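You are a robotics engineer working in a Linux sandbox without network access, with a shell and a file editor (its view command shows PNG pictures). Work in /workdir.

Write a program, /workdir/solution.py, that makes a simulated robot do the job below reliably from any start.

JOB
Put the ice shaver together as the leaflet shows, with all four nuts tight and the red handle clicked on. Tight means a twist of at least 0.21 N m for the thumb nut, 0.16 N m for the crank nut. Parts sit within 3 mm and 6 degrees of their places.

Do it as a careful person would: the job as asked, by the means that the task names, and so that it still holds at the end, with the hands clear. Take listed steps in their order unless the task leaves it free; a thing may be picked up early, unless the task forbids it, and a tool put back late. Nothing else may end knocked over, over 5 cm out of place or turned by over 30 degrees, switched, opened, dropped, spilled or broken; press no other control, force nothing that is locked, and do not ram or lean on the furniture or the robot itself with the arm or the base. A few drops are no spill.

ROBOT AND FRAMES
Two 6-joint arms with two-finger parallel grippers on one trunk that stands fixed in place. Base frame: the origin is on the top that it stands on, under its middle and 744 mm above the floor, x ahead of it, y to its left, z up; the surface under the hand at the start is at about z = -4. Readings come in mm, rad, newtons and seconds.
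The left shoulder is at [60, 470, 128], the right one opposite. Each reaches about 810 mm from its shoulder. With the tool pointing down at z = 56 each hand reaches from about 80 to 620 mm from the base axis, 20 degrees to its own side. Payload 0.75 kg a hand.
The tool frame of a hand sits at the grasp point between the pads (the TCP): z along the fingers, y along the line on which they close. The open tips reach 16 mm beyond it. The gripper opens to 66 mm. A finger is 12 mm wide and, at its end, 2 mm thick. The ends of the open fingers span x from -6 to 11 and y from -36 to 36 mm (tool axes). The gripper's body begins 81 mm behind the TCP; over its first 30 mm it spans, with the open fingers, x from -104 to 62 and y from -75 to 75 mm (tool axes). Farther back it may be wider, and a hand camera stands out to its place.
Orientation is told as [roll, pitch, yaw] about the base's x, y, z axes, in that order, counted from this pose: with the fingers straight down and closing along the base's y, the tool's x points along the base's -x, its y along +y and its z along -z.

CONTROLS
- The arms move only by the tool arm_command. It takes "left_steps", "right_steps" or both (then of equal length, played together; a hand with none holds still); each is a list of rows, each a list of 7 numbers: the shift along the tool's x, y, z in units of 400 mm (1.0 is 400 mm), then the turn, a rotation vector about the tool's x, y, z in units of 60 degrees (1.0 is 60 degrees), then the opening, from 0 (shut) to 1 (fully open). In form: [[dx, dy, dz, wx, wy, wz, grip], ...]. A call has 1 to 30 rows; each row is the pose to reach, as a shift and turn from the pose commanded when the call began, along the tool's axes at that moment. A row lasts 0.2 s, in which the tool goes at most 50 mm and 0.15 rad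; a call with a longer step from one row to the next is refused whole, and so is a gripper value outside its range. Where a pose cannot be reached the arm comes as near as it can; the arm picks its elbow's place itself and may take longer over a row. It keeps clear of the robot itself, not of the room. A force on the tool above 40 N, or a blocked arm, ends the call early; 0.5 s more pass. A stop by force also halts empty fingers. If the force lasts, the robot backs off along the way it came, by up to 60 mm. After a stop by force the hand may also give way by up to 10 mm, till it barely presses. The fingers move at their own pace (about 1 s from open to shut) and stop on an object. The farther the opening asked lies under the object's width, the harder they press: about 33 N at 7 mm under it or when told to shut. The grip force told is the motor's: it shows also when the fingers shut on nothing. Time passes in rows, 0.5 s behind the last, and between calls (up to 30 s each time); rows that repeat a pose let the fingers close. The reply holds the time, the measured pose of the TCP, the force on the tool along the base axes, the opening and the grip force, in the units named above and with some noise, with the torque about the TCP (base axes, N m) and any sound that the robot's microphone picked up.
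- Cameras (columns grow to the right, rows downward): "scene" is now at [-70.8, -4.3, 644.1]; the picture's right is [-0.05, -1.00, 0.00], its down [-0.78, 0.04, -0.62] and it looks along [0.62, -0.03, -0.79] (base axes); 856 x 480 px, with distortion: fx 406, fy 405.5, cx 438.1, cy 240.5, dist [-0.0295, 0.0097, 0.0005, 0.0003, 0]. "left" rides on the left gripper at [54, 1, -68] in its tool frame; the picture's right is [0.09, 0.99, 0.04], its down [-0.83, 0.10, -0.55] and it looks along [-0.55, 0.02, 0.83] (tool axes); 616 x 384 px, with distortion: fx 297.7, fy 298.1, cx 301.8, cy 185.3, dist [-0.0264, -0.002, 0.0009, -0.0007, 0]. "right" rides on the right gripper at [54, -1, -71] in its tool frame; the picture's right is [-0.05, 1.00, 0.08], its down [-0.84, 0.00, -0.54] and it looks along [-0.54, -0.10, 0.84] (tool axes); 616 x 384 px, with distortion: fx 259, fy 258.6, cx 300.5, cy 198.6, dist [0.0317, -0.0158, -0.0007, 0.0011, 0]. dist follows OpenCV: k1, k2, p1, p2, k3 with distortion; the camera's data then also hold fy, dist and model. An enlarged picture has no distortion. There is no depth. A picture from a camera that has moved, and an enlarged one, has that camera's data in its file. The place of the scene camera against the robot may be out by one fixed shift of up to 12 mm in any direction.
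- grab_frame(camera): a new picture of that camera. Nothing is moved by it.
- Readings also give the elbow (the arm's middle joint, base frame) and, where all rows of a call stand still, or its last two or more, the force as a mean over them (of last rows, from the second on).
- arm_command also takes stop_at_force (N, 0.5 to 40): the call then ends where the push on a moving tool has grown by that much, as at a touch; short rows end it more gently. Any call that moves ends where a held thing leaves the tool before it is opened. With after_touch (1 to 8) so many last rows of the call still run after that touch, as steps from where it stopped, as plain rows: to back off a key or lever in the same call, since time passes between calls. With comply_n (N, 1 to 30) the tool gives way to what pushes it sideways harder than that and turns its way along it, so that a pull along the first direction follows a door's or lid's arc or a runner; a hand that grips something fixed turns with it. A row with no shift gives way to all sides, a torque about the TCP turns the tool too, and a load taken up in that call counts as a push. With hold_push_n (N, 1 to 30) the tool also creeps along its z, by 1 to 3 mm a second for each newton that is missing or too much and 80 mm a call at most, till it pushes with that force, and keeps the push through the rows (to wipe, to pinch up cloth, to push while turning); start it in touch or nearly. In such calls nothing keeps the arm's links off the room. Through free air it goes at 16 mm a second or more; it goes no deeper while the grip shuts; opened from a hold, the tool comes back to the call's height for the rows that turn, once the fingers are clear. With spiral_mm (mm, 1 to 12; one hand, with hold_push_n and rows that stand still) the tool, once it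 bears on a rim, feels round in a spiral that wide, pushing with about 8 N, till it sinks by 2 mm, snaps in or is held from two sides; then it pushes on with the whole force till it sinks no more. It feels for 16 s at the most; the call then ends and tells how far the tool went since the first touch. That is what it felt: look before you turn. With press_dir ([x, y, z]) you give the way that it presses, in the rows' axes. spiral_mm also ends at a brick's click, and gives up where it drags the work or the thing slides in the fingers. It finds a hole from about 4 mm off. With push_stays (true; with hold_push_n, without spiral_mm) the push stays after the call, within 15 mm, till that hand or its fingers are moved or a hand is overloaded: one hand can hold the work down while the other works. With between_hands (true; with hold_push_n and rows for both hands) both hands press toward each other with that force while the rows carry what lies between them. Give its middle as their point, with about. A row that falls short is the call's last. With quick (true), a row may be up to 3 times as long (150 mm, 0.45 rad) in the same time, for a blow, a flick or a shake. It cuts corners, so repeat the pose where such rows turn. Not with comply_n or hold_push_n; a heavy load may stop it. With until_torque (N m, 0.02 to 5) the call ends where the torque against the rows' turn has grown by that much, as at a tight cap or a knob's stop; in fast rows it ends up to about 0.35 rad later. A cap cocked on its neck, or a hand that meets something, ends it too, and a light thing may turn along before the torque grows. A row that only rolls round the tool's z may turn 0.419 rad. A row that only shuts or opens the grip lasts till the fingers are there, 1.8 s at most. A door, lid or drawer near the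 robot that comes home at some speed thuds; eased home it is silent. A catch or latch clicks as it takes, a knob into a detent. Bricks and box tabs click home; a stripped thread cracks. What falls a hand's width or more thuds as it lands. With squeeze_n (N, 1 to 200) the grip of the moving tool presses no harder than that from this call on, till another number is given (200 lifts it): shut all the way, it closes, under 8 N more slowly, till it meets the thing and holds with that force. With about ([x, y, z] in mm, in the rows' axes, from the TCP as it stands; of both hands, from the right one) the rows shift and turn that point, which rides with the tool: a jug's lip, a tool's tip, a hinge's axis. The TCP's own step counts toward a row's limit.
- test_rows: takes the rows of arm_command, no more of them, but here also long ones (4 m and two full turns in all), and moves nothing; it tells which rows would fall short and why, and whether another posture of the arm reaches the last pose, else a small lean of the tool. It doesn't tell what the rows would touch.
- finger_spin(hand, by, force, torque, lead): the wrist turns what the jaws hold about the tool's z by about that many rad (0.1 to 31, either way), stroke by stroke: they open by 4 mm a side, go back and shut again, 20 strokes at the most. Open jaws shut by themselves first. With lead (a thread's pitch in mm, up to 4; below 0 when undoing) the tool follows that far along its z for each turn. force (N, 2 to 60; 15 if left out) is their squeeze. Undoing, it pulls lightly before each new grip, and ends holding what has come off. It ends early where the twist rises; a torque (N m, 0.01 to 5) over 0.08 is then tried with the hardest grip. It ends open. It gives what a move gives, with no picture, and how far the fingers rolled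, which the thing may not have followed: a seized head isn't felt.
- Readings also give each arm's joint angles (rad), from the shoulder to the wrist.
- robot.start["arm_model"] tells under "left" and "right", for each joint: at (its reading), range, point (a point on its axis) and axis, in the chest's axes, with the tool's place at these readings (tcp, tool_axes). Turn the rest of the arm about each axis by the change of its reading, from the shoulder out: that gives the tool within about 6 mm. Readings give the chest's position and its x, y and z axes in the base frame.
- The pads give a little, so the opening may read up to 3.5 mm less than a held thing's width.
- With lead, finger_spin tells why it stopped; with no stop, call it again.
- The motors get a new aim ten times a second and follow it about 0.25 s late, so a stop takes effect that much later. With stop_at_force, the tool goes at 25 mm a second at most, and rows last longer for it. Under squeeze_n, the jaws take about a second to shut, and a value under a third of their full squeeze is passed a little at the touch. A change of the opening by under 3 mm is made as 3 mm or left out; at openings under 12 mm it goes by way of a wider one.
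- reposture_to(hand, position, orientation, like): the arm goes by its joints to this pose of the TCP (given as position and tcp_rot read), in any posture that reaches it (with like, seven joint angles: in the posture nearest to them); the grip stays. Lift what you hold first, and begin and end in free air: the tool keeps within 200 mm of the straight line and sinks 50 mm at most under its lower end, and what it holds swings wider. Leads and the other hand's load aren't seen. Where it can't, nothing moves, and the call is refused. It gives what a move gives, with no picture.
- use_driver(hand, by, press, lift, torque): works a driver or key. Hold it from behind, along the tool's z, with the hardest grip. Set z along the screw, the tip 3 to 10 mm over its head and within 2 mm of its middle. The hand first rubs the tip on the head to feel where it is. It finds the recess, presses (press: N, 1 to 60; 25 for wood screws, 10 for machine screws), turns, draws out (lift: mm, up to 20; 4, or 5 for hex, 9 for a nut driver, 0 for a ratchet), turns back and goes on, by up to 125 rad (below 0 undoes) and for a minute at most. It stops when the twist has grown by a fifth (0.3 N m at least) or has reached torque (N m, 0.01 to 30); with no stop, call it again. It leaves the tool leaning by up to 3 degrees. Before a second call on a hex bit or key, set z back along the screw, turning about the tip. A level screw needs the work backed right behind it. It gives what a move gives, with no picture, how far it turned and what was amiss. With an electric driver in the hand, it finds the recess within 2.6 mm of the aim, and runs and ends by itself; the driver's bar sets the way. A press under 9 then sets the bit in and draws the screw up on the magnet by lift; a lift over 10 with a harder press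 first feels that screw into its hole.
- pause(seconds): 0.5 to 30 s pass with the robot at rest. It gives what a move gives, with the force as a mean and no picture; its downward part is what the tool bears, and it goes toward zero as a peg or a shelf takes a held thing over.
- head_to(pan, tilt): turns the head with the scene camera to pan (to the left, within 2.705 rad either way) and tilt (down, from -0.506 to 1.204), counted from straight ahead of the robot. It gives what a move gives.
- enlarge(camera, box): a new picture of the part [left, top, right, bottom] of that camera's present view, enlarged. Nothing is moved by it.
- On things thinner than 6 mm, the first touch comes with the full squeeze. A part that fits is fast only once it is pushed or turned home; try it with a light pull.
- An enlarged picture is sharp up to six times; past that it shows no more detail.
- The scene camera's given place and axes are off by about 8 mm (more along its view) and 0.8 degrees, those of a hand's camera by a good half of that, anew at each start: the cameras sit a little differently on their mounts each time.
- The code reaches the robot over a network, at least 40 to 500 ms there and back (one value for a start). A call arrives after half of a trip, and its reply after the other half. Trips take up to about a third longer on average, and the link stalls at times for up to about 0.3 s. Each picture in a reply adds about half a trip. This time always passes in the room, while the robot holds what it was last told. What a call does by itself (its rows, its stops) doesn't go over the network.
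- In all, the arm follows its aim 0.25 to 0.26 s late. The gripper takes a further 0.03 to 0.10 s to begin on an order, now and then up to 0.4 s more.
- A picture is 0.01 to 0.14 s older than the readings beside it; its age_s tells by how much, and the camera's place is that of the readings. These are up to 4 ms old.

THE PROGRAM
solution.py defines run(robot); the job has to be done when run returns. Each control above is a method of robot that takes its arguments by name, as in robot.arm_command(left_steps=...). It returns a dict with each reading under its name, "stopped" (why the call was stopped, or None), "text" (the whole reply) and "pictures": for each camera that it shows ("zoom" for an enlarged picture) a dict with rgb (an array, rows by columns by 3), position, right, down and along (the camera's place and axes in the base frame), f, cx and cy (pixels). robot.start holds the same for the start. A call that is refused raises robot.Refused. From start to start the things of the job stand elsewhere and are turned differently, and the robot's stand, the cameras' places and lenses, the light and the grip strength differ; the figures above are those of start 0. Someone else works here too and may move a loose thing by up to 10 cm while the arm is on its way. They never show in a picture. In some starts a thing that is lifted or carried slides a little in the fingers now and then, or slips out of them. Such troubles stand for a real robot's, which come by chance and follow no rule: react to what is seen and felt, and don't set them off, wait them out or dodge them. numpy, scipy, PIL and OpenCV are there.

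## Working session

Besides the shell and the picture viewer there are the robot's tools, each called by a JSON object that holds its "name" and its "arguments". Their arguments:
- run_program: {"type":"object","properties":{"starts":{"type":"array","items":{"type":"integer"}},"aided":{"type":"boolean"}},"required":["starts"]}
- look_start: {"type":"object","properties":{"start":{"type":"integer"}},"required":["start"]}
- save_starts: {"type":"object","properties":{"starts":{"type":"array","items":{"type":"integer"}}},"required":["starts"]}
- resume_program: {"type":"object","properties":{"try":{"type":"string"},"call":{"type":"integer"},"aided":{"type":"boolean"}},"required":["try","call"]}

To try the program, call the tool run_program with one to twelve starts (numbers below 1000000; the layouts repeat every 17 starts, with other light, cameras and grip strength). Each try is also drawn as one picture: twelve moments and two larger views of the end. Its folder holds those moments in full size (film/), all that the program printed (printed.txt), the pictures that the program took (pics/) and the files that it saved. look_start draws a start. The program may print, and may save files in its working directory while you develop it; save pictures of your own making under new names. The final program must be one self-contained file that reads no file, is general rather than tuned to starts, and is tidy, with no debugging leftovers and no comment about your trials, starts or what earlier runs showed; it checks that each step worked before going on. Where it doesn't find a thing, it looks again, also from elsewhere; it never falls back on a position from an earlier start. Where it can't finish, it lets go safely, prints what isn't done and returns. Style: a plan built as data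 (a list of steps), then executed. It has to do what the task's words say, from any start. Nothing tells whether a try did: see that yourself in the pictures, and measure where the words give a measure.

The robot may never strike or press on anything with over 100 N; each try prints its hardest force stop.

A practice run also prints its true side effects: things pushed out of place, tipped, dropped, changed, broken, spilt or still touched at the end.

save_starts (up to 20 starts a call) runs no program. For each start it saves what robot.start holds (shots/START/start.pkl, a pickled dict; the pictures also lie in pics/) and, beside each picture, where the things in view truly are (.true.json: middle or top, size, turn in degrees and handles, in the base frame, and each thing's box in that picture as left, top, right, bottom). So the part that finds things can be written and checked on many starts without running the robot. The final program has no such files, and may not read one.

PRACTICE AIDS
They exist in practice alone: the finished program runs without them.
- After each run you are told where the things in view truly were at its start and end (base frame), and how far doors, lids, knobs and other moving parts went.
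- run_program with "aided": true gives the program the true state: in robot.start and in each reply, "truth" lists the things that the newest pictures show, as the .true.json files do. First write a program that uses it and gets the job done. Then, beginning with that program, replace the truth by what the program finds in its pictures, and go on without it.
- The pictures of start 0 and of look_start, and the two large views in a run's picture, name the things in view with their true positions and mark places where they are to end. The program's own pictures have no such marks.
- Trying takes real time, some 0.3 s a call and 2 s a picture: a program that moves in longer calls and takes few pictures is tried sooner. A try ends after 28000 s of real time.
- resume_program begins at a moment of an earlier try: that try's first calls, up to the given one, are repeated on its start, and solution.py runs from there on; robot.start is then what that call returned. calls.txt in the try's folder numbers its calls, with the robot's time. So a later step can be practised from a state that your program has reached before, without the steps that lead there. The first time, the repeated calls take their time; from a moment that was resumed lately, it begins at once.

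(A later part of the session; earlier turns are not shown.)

```bash
cd /workdir && wc -l src/* exp/* && cat src/10_geometry* src/20_shapes* src/25_parts*
```

```text
   97 src/10_geometry.py
  135 src/20_shapes.py
   90 src/25_parts.py
  251 src/30_vision.py
  333 src/40_arms.py
  169 src/50_bench.py
  237 src/60_cell.py
  457 src/70_fitter.py
   40 src/80_plan.py
   56 exp/harness.py
   13 exp/r.py
   18 exp/survey_log.py
 1896 total
"""Assembles the ice shaver with two arms, guided by shape models fitted to the camera pictures."""

from collections import namedtuple
from itertools import product

import cv2
import numpy as np
from scipy.ndimage import label, maximum_filter
from scipy.spatial import ConvexHull
from scipy.spatial.transform import Rotation

# ---------------------------------------------------------------- geometry

UP = np.array([0.0, 0.0, 1.0])
DOWN = np.diag([-1.0, 1.0, -1.0])


def pose(p=(0, 0, 0), R=None):
    T = np.eye(4)
    T[:3, 3] = p
    if R is not None:
        T[:3, :3] = R
    return T


def turn(vector):
    return cv2.Rodrigues(np.array(vector, float))[0]


def turn_vector(R):
    return Rotation.from_matrix(R[:3, :3]).as_rotvec()


def inverse(T):
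    return pose(-T[:3, :3].T @ T[:3, 3], T[:3, :3].T)


def carry(T, points):
    return np.asarray(points, float) @ T[:3, :3].T + T[:3, 3]


def step_pose(step):
    return pose(step[:3], turn(step[3:]))


def step_between(A, B):
    """Shift and turn from pose A to pose B, in A's axes."""
    D = inverse(A) @ B
    return np.r_[D[:3, 3], turn_vector(D)]


def upright(p, yaw=0.0):
    return pose(p, turn(UP * yaw))


def yaw_of(T):
    return np.arctan2(T[1, 0], T[0, 0])


def lean_of(T):
    return np.arccos(np.clip(T[2, 2], -1, 1))


def wrap(angle, period=2 * np.pi):
    return (angle + period / 2) % period - period / 2


def norm(v):
    return np.linalg.norm(v, axis=-1)


def unit(v):
    return v / (norm(v)[..., None] + 1e-12)


class Frame:
    """A pose that rides on another frame, or on the room."""

    def __init__(self, T, parent=None):
        self.T, self.parent = T, parent

    def world(self):
        return self.T if self.parent is None else self.parent.world() @ self.T

    def chain(self):
        return [self] + ([] if self.parent is None else self.parent.chain())

    def attach(self, parent):
        T = self.world()
        self.T = T if parent is None else inverse(parent.world()) @ T
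        self.parent = parent

    @property
    def p(self):
        return self.world()[:3, 3].copy()


# ---------------------------------------------------------------- shapes

class Shape:
    """The edges that a part shows and the solids with which it hides others (mm, at nominal size)."""

    def __init__(self, opaque=True):
        self.rings, self.walls, self.lines, self.domes = [], [], [], []
        self.tubes, self.blocks = [], []
        self.opaque = opaque
        self.corners, self.ball = np.zeros((0, 3)), (np.zeros(3), 0.0)

    def enclose(self, corners):
        self.corners = np.vstack([self.corners, corners])
        middle = (self.corners.min(0) + self.corners.max(0)) / 2
        self.ball = middle, norm(self.corners - middle).max()
        return self

    def ring(self, r, z, at=(0, 0)):
        self.rings.append((*at, r, z))
        return self

    def wall(self, r0, z0, r1, z1, at=(0, 0)):
        self.walls.append((*at, r0, z0, r1, z1))
        return self

    def solid(self, r, z0, z1, bore=0, at=(0, 0)):
        self.tubes.append((*at, bore, r, z0, z1))
        return self.enclose(np.vstack([circle(12) * r + (*at, z) for z in (z0, z1)]))

    def drum(self, r, z0, z1, bore=0, at=(0, 0)):
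        return self.ring(r, z0, at).ring(r, z1, at).wall(r, z0, r, z1, at).solid(r, z0, z1, bore, at)

    def pin(self, r, z0, z1, at=(0, 0)):
        """A drum with a chamfered top."""
        return self.ring(r, z0, at).ring(r - 0.7, z1, at).wall(r, z0, r, z1 - 1, at).solid(r, z0, z1 - 0.7, 0, at)

    def dome(self, r, z, bend, low, high):
        """A rounded shoulder: an arc of radius bend about (r, z), between two slopes, turned about the axis."""
        self.domes.append((r, z, bend, low, high))
        return self

    def line(self, a, b):
        self.lines.append((np.array(a, float), np.array(b, float)))
        return self

    def block(self, corners):
        self.blocks.append(np.unique(ConvexHull(corners).equations.round(6), axis=0))
        return self.enclose(corners)

    def outline(self, eye, gap):
        """Points and tangents of all edges and silhouettes, as seen from eye, about gap apart."""
        pieces = []

        def straight(a, b):
            n = max(int(norm(b - a) / gap), 1)
            pieces.append((a + np.outer((np.arange(n) + 0.5) / n, b - a), np.tile(unit(b - a), (n, 1))))

        def round_about(r):
            return circle(max(int(2 * np.pi * r / gap), 10))

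        for x, y, r, z in self.rings:
            out = round_about(r)
            pieces.append((out * r + (x, y, z), np.c_[-out[:, 1], out[:, 0], out[:, 2]]))
        for x, y, r0, z0, r1, z1 in self.walls:
            d = eye - (x, y, z0)
            reach = (r0 + (r1 - r0) / (z1 - z0) * d[2]) / max(norm(d[:2]), 1e-6)
            for side in (-1, 1):
                if abs(reach) < 0.95:
                    a = np.arctan2(d[1], d[0]) + side * np.arccos(reach)
                    out = np.array([np.cos(a), np.sin(a), 0])
                    straight(out * r0 + (x, y, z0), out * r1 + (x, y, z1))
                else:
                    pieces.append((np.zeros((0, 3)), np.zeros((0, 3))))
        for a, b in self.lines:
            straight(a, b)
        for r, z, bend, low, high in self.domes:
            out = round_about(8 * (r + bend))
            d = eye - (out * r + UP * z)
            across, height = (d * out).sum(1), d[:, 2]
            spread = np.arccos(np.minimum(bend / np.hypot(across, height), 1))
            slope = np.concatenate([wrap(np.arctan2(height, across) + s * spread) for s in (-1, 1)])
            out = np.vstack([out, out])
            normal = out * np.cos(slope)[:, None] + np.outer(np.sin(slope), UP)
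            P = out * r + UP * z + bend * normal
            way = np.cumsum(np.minimum(norm(P - np.roll(P, 1, 0)), gap)) // gap
            keep = (slope > low) & (slope < high) & (way != np.roll(way, 1))
            pieces.append((P[keep], unit(np.cross(normal, eye - P))[keep]))
        edge = np.concatenate([np.full(len(P), i) for i, (P, _) in enumerate(pieces)])
        return np.vstack([P for P, _ in pieces]), np.vstack([t for _, t in pieces]), edge

    def hides(self, P, eye, shrink=0.25):
        """Which of the points lie behind or inside this shape."""
        d = eye - P
        hidden = np.zeros(len(P), bool)
        rise = np.where(np.abs(d[:, 2]) < 1e-6, 1e-6, d[:, 2])
        flat = d[:, 0] ** 2 + d[:, 1] ** 2 + 1e-9
        for x, y, bore, r, z0, z1 in self.tubes:
            ta, tb = (z0 + shrink - P[:, 2]) / rise, (z1 - shrink - P[:, 2]) / rise
            t0, t1 = np.maximum(np.minimum(ta, tb), 0), np.minimum(np.maximum(ta, tb), 1)
            px, py = P[:, 0] - x, P[:, 1] - y
            b, c = px * d[:, 0] + py * d[:, 1], px * px + py * py
            near, first, last = ((flat * t + 2 * b) * t + c for t in (np.clip(-b / flat, t0, t1), t0, t1))
            inner = (bore + shrink) ** 2 if bore else -1
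            hidden |= (t0 < t1) & (near < (r - shrink) ** 2) & (np.maximum(first, last) > inner)
        for planes in self.blocks:
            outside, rate = P @ planes[:, :3].T + planes[:, 3] + shrink, d @ planes[:, :3].T + 1e-12
            t = -outside / rate
            hidden |= np.where(rate < 0, t, 0).max(1).clip(0) < np.where(rate > 0, t, 1).min(1).clip(None, 1)
        return hidden

    def distance(self, P):
        """How far each point lies outside the shape."""
        least = np.full(len(P), np.inf)
        for x, y, bore, r, z0, z1 in self.tubes:
            radius = np.hypot(P[:, 0] - x, P[:, 1] - y)
            across = np.maximum(radius - r, bore - radius) if bore else radius - r
            height = np.maximum(P[:, 2] - z1, z0 - P[:, 2])
            least = np.minimum(least, np.hypot(across.clip(0), height.clip(0)) + np.maximum(across, height).clip(None, 0))
        for planes in self.blocks:
            least = np.minimum(least, (P @ planes[:, :3].T + planes[:, 3]).max(1))
        return least

    def points(self):
        return np.vstack([self.outline(np.array(eye), 6.0)[0] for eye in ((500.0, 0, 20), (0, 500.0, 20))])


def circle(count):
    a = np.linspace(0, 2 * np.pi, count, endpoint=False)
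    return np.c_[np.cos(a), np.sin(a), 0 * a]


def box(xs, ys, zs):
    return np.array([(x, y, z) for x in xs for y in ys for z in zs], float)


# ---------------------------------------------------------------- the parts (mm, at nominal size)

ROD_CIRCLE = 74.0
ROD_ANGLES = np.radians([90, 210, 330])
RODS = [(ROD_CIRCLE * np.cos(a), ROD_CIRCLE * np.sin(a)) for a in ROD_ANGLES]
PIN = (75.0, 0.0)
TRAY = 8.0


def base_shape():
    shape = Shape().solid(94, 0, 12).solid(91, 0, 15).dome(91.1, 11, 4, -0.1, 1.5)
    shape.drum(34, 15, 20, 30.5).ring(29.5, 18).ring(29.5, 15).solid(31, 14, 18, 29.5)
    for at in RODS:
        shape.wall(3.9, 15, 3.9, 115, at).solid(3.9, 12, 116, 0, at)
        shape.ring(3.9, 15, at).ring(3.9, 104.3, at).ring(2.95, 116.8, at)
    return shape


def deck_shape():
    shape = Shape().drum(46, 0, 8, 23).ring(23, 8).ring(23, 0).drum(34, 8, 26, 29.7).ring(31.5, 26).ring(29.7, 8)
    for a, at in zip(ROD_ANGLES, RODS):
        T = upright((0, 0, 0), a)
        shape.drum(14, 0, 8, 4.7, at).ring(4.7, 8, at).block(carry(T, box((40, 66), (-11, 11), (0, 8.6))))
        for y in (-11, 11):
            for z in (0, 8):
                shape.line(*carry(T, [(45, y, z), (65, y, z)]))
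    return shape


def crank_shape():
    shape = Shape().drum(12, 0, 20, 4.5).ring(4.4, 20).pin(3.3, 10, 28, PIN).block(box((10, 83), (-7, 7), (2, 10)))
    for y, z in ((6.8, 2.3), (6.8, 9.8)):
        shape.line((11, -y, z), (82, -y, z)).line((11, y, z), (82, y, z)).line((76 + y, -6, z), (76 + y, 6, z))
    return shape


def cup_shape():
    shape = Shape().ring(30.2, 52).ring(29.4, 52).wall(28.2, 2, 30.2, 52).dome(26.2, 2, 2, -1.5, 0)
    return shape.solid(27, 0, 1.5).solid(28.2, 1, 20, 27.5).solid(28.9, 19, 37, 28.2).solid(29.6, 36, 52, 28.95)


def chamber_shape():
    return Shape(opaque=False).ring(28.7, 2).ring(29, 61.6).ring(25.2, 61.5).wall(29, 2, 29, 62).solid(29, 0, 62, 25.3)


def handle_shape():
    shape = Shape().ring(8.8, 0).wall(8.8, 0, 8.8, 22).solid(8.8, 0, 40).solid(12, 26, 38)
    return shape.dome(3, 32.9, 10.5, 0, 1.3).dome(7.4, 26.5, 6, -1.1, 0)


def nut_shape(bore):
    return Shape().drum(13.8, 4, 15, bore).drum(9, 0, 4, bore).ring(bore, 15)


SHAPES = {
    "base": base_shape(),
    "cup": cup_shape(),
    "leg": Shape().drum(10, 0, 80, 4.5).ring(4.5, 78.5),
    "deck": deck_shape(),
    "thumb nut": nut_shape(4.25),
    "disc": Shape().drum(29, 0, 3).drum(5.95, 3, 15.1),
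    "chamber": chamber_shape(),
    "pusher": Shape().drum(24.25, 7.9, 13.4).pin(7, 13.4, 84).pin(4.35, 84, 101.7).pin(2.8, 101.7, 112.8),
    "head": Shape().drum(29, 6.7, 22, 10).drum(24.8, 1.8, 6.7, 10).ring(11.5, 22).ring(10.3, 20.5),
    "bush": Shape().drum(15, 13, 23, 7.3).drum(9.9, 1, 13, 7.3).ring(7.3, 23),
    "crank": crank_shape(),
    "crank nut": nut_shape(3.25),
    "handle": handle_shape(),
}

Looks = namedtuple("Looks", "count colour patch level period")
LOOKS = {
    "base": Looks(1, "teal", (55, 15), 0, 120),
    "cup": Looks(1, None, (0, 0), TRAY, 0),
    "leg": Looks(3, "pale", (8, 80), TRAY, 0),
    "deck": Looks(1, "teal", (40, 8), TRAY, 120),
    "thumb nut": Looks(3, "yellow", (10, 15), TRAY, 0),
    "disc": Looks(1, "pale", (25, 3), TRAY, 0),
    "chamber": Looks(1, None, (0, 0), TRAY, 0),
    "pusher": Looks(1, "pale", (18, 13), TRAY + 3, 0),
    "head": Looks(1, "teal", (20, 22), TRAY, 0),
    "bush": Looks(1, "yellow", (11, 23), TRAY, 0),
    "crank": Looks(1, "pale", (8, 20), TRAY + 7, 360),
    "crank nut": Looks(1, "black", (10, 15), TRAY, 0),
    "handle": Looks(1, "red", (8, 32), TRAY, 0),
}


LEANING = ("pusher", "crank", "handle")
```

```bash
cd /workdir && cat src/30_vision*
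```

```text
# ---------------------------------------------------------------- pictures

class Body(Frame):
    """A shape at a pose; size is its scale against the nominal one."""

    def __init__(self, shape, T, size=1.0, parent=None):
        super().__init__(T, parent)
        self.shape, self.size = shape, size

    @property
    def middle(self):
        return self.to_world(self.shape.ball[0])

    def may_hide(self, other, eye):
        a, b = self.middle - eye, other.middle - eye
        reach = sum(np.arcsin(min(body.shape.ball[1] * body.size / norm(d), 1)) for body, d in ((self, a), (other, b)))
        return a @ b > np.cos(reach) * norm(a) * norm(b)

    def to_world(self, points):
        return carry(self.world(), np.asarray(points, float) * self.size)

    def to_own(self, points):
        return carry(inverse(self.world()), points) / self.size


def camera_pose(picture):
    axes = np.array([picture["right"], picture["down"], picture["along"]], float).T
    return pose(picture["position"], Rotation.from_matrix(axes).as_matrix())


class View:
    """A picture with its lens, taken from a camera frame."""

    def __init__(self, picture, camera):
        self.camera = camera
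        self.rgb = np.asarray(picture["rgb"], np.float32)
        self.smooth = cv2.GaussianBlur(self.rgb, (0, 0), 0.8)
        self.f = np.array([picture["f"], picture.get("fy", picture["f"])], float)
        self.centre = np.array([picture["cx"], picture["cy"]], float)
        self.dist = np.array(picture.get("dist", np.zeros(5)), float)
        self.limits = np.array(self.rgb.shape[1::-1])
        self.fields = {}

    def project(self, points):
        c = carry(inverse(self.camera.world()), points)
        depth = np.maximum(c[..., 2], 1.0)
        x, y = np.clip(c[..., 0] / depth, -1.7, 1.7), np.clip(c[..., 1] / depth, -1.2, 1.2)
        if self.dist.any():
            k1, k2, p1, p2, k3 = self.dist
            r2 = np.minimum(x * x + y * y, 2.8)
            gain = 1 + r2 * (k1 + r2 * (k2 + r2 * k3))
            x, y = (x * gain + 2 * p1 * x * y + p2 * (r2 + 2 * x * x),
                    y * gain + p1 * (r2 + 2 * y * y) + 2 * p2 * x * y)
        return np.stack([x, y], -1) * self.f + self.centre

    def inside(self, pixels, margin=3):
        return ((pixels > margin) & (pixels < self.limits - 1 - margin)).all(-1)

    def pixel_size(self, point):
        return max(carry(inverse(self.camera.world()), point)[2], 60.0) / self.f[0]

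    def edges(self, body, hiders, gap=4.0):
        """The body's visible edge points, their pixels and their normals in the picture."""
        eye = self.camera.p
        P, tangent, edge = body.shape.outline(body.to_own(eye), gap * self.pixel_size(body.to_world(UP * 20)))
        P, tangent = body.to_world(P), tangent @ body.world()[:3, :3].T
        u = self.project(P)
        seen = np.flatnonzero(self.inside(u))
        for other in hiders:
            if len(seen) and other.shape.opaque and other.may_hide(body, eye):
                seen = seen[~other.shape.hides(other.to_own(P[seen]), other.to_own(eye))]
        P, u = P[seen], u[seen]
        along = unit(self.project(P + 0.05 * tangent[seen]) - u)
        return P, u, np.c_[-along[:, 1], along[:, 0]], edge[seen]

    def direction_field(self, blur):
        """Edge direction at each pixel as a doubled-angle vector, of length near 1 on a clear edge."""
        blur = round(blur, 1)
        if blur not in self.fields:
            image = cv2.GaussianBlur(self.rgb, (0, 0), 1.0)
            gx, gy = (cv2.Sobel(image, cv2.CV_32F, i, 1 - i, scale=0.125) for i in (1, 0))
            xx, xy, yy = (gx * gx).sum(2), (gx * gy).sum(2), (gy * gy).sum(2)
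            power = xx + yy
            floor = 3 * np.median(power) + 2 + 0.5 * cv2.GaussianBlur(power, (0, 0), 2.5)
            field = np.dstack([xx - yy, 2 * xy]) / (power + floor)[..., None]
            self.fields[blur] = cv2.GaussianBlur(field, (0, 0), blur) * np.hypot(1, blur / 1.6)
        return self.fields[blur]

    def agreement(self, pixels, normals, blur):
        """How well the picture's edges run as told at these pixels, from -1 to 1."""
        index = np.rint(pixels).astype(int)
        field = self.direction_field(blur)[index[..., 1].clip(0, self.limits[1] - 1),
                                           index[..., 0].clip(0, self.limits[0] - 1)]
        nx, ny = normals[..., 0], normals[..., 1]
        return (field[..., 0] * (nx * nx - ny * ny) + field[..., 1] * 2 * nx * ny) * self.inside(pixels, 0)

    def crossings(self, pixels, normals, reach):
        """Offsets along each normal at which the picture has an edge, and how clear each one is."""
        offsets = np.arange(-reach - 2, reach + 2.1, 1.0)
        line = pixels[:, None] + offsets[:, None] * normals[:, None]
        side = np.c_[-normals[:, 1], normals[:, 0]][:, None]
        left, mid, right = (cv2.remap(self.smooth, (line + k * side).astype(np.float32), None, cv2.INTER_LINEAR,
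                                      borderMode=cv2.BORDER_REPLICATE) for k in (-1.5, 0, 1.5))
        profile = (left + mid + right) / 3
        slope = norm(profile[:, 2:] - profile[:, :-2]) / 2
        before, here, after = slope[:, :-2], slope[:, 1:-1], slope[:, 2:]
        askew = norm(right - left)[:, 2:-2] / 3
        peak = (here > before) & (here >= after)
        shift = np.where(peak, 0.5 * (after - before) / np.maximum(2 * here - before - after, 1e-6), 0)
        return offsets[2:-2] + shift, peak * here ** 2 / (here ** 2 + 4 * askew ** 2 + 3.0 ** 2) * (here > 1.2)

    def colour(self, points):
        u = np.rint(self.project(points)).astype(int).clip(0, self.limits - 1)
        return np.median(self.smooth[u[:, 1], u[:, 0]], 0)


class Loose:
    """A frame that a fit may move, with what is believed of it beforehand."""

    def __init__(self, frame, spread, mean=None):
        self.frame = frame
        self.mean = frame.T.copy() if mean is None else mean
        spread = np.asarray(spread, float)
        self.weight = np.diag(spread ** -2.0) if spread.ndim == 1 else np.linalg.inv(spread)
        self.covariance = None


class Trace:
    """The edges of one body in one view, with the picture's edges near them."""

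    def __init__(self, view, body, hiders, loose, reach):
        self.view, self.body = view, body
        self.P, self.u, self.n, self.edge = view.edges(body, hiders)
        self.count = len(self.P)
        self.match = np.zeros(self.count)
        if not self.count:
            return
        self.offset, self.clear = view.crossings(self.u, self.n, reach)
        pull = np.stack([((view.project(self.P + 0.05 * e) - self.u) * self.n).sum(1) for e in np.eye(3)], 1) / 0.05
        self.J = np.zeros((self.count, 6 * len(loose)))
        for i, item in enumerate(loose):
            sign = (item.frame in body.chain()) - (item.frame in view.camera.chain())
            if sign:
                T = item.frame.world()
                own = pull @ T[:3, :3]
                self.J[:, 6 * i:6 * i + 6] = sign * np.c_[own, np.cross(carry(inverse(T), self.P), own)]
        self.noise = np.hypot(0.5, 0.15 / view.pixel_size(self.P.mean(0))) * np.sqrt(1 + self.count / 40)

    def targets(self, step, window):
        """Where each point's edge is taken to be, and how much that counts."""
        weight = self.clear * np.exp(-0.5 * ((self.offset - (self.J @ step)[:, None]) / window) ** 2)
        self.match = weight.max(1)
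        weight = weight ** 2
        total = weight.sum(1) + 1e-9
        self.found = (weight * self.offset).sum(1) / total
        return self.found, self.match / self.noise ** 2


def fit(sights, loose, windows=(4, 2, 1.2)):
    """Moves the loose frames until the bodies' edges lie on the pictures' edges.

    sights holds (view, bodies, hiders). Returns the last traces by (view, body).
    """
    size = 6 * len(loose)
    for window in windows:
        traces = [Trace(view, body, hiders, loose, int(2.5 * window) + 2)
                  for view, bodies, hiders in sights for body in bodies]
        prior, pull = np.zeros((size, size)), np.zeros(size)
        for i, item in enumerate(loose):
            own = slice(6 * i, 6 * i + 6)
            prior[own, own] = item.weight
            pull[own] = item.weight @ step_between(item.frame.T, item.mean)
        step = np.zeros(size)
        for _ in range(5):
            H, g = prior.copy(), pull.copy()
            for trace in traces:
                if trace.count:
                    found, weight = trace.targets(step, window)
                    H += trace.J.T @ (trace.J * weight[:, None])
                    g += trace.J.T @ (weight * found)
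            step = np.linalg.solve(H, g)
        covariance = np.linalg.inv(H)
        for i, item in enumerate(loose):
            own = slice(6 * i, 6 * i + 6)
            item.frame.T = item.frame.T @ step_pose(step[own])
            item.covariance = covariance[own, own]
    return {(trace.view, trace.body): trace for trace in traces}


def scan(view, body, hiders, reach, grid, yaws=(0.0,), keep=3):
    """The likeliest places of a body, slid level by up to reach and turned by the yaws: (score, pose), best first."""
    start = body.T.copy()
    xs, ys = (np.arange(-r, r + grid / 2, grid) for r in np.broadcast_to(reach, 2))
    shifts = np.stack(np.meshgrid(xs, ys, [0.0], indexing="ij"), -1).astype(np.float32)
    blur = max(0.5 * grid / view.pixel_size(body.p), 0.7)
    scores = np.zeros((len(yaws), len(xs), len(ys)))
    for i, yaw in enumerate(yaws):
        body.T = pose(start[:3, 3], turn(UP * yaw) @ start[:3, :3])
        P, _, normals, _ = view.edges(body, hiders, 3.0)
        some = slice(None, None, len(P) // 110 + 1)
        if len(P) > 8:
            scores[i] = view.agreement(view.project(P[some] + shifts), normals[some], blur).mean(-1)
    body.T = start
    best = scores.max(0)
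    peaks = np.argwhere(best == maximum_filter(best, int(8 / grid) | 1))
    peaks = sorted(peaks, key=lambda k: -best[tuple(k)])[:keep]
    return [(best[i, j], pose(start[:3, 3] + (xs[i], ys[j], 0), turn(UP * yaws[scores[:, i, j].argmax()]) @ start[:3, :3]))
            for i, j in peaks]


def likeliest(sights, T, ranges, keep=1):
    """Tries every shift and turn in the six ranges, about the pose T and along its axes, on the bodies in sight.

    Returns the best of them as transforms of the room.
    """
    steps = np.stack(np.meshgrid(*ranges, indexing="ij"), -1)
    flat = steps.reshape(-1, 6)
    turns = Rotation.from_rotvec(flat[:, 3:] @ T[:3, :3].T).as_matrix()
    shifts = T[:3, 3] - turns @ T[:3, 3] + flat[:, :3] @ T[:3, :3].T
    scores = -0.03 * norm(flat / (np.abs(flat).max(0) + 1e-9))
    for view, bodies, hiders in sights:
        found = [view.edges(body, hiders, 5.0) for body in bodies]
        P, normals = (np.vstack([item[k] for item in found]) for k in (0, 2))
        some = slice(None, None, len(P) * len(flat) // 3000000 + 1)
        moved = P[some] @ turns.transpose(0, 2, 1) + shifts[:, None]
        scores += view.agreement(view.project(moved), normals[some], 2.0).sum(1) / (len(P[some]) + 20)
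    scores = scores.reshape(steps.shape[:-1])
    peaks = sorted(np.flatnonzero(scores == maximum_filter(scores, 3)), key=lambda k: -scores.flat[k])
    return [pose(shifts[k], turns[k]) for k in peaks[:keep]]


def span(reach, step):
    return np.arange(-(reach // step), reach // step + 1) * step


def likeness(views, body, hiders):
    """How well the pictures bear a body out: near 0 where nothing is, about 0.6 where it is."""
    total, count = 0.0, 10
    for view in views:
        _, pixels, normals, _ = view.edges(body, [body, *hiders], 3.0)
        total, count = total + view.agreement(pixels, normals, 0.7).sum(), count + len(pixels)
    return total / count


def quality(traces, body=None):
    """The share of edge points, of one body or of all, that the pictures bear out."""
    match = [trace.match for (_, other), trace in traces.items() if body in (None, other)]
    match = np.concatenate(match + [np.zeros(3)])
    return match.mean()
```

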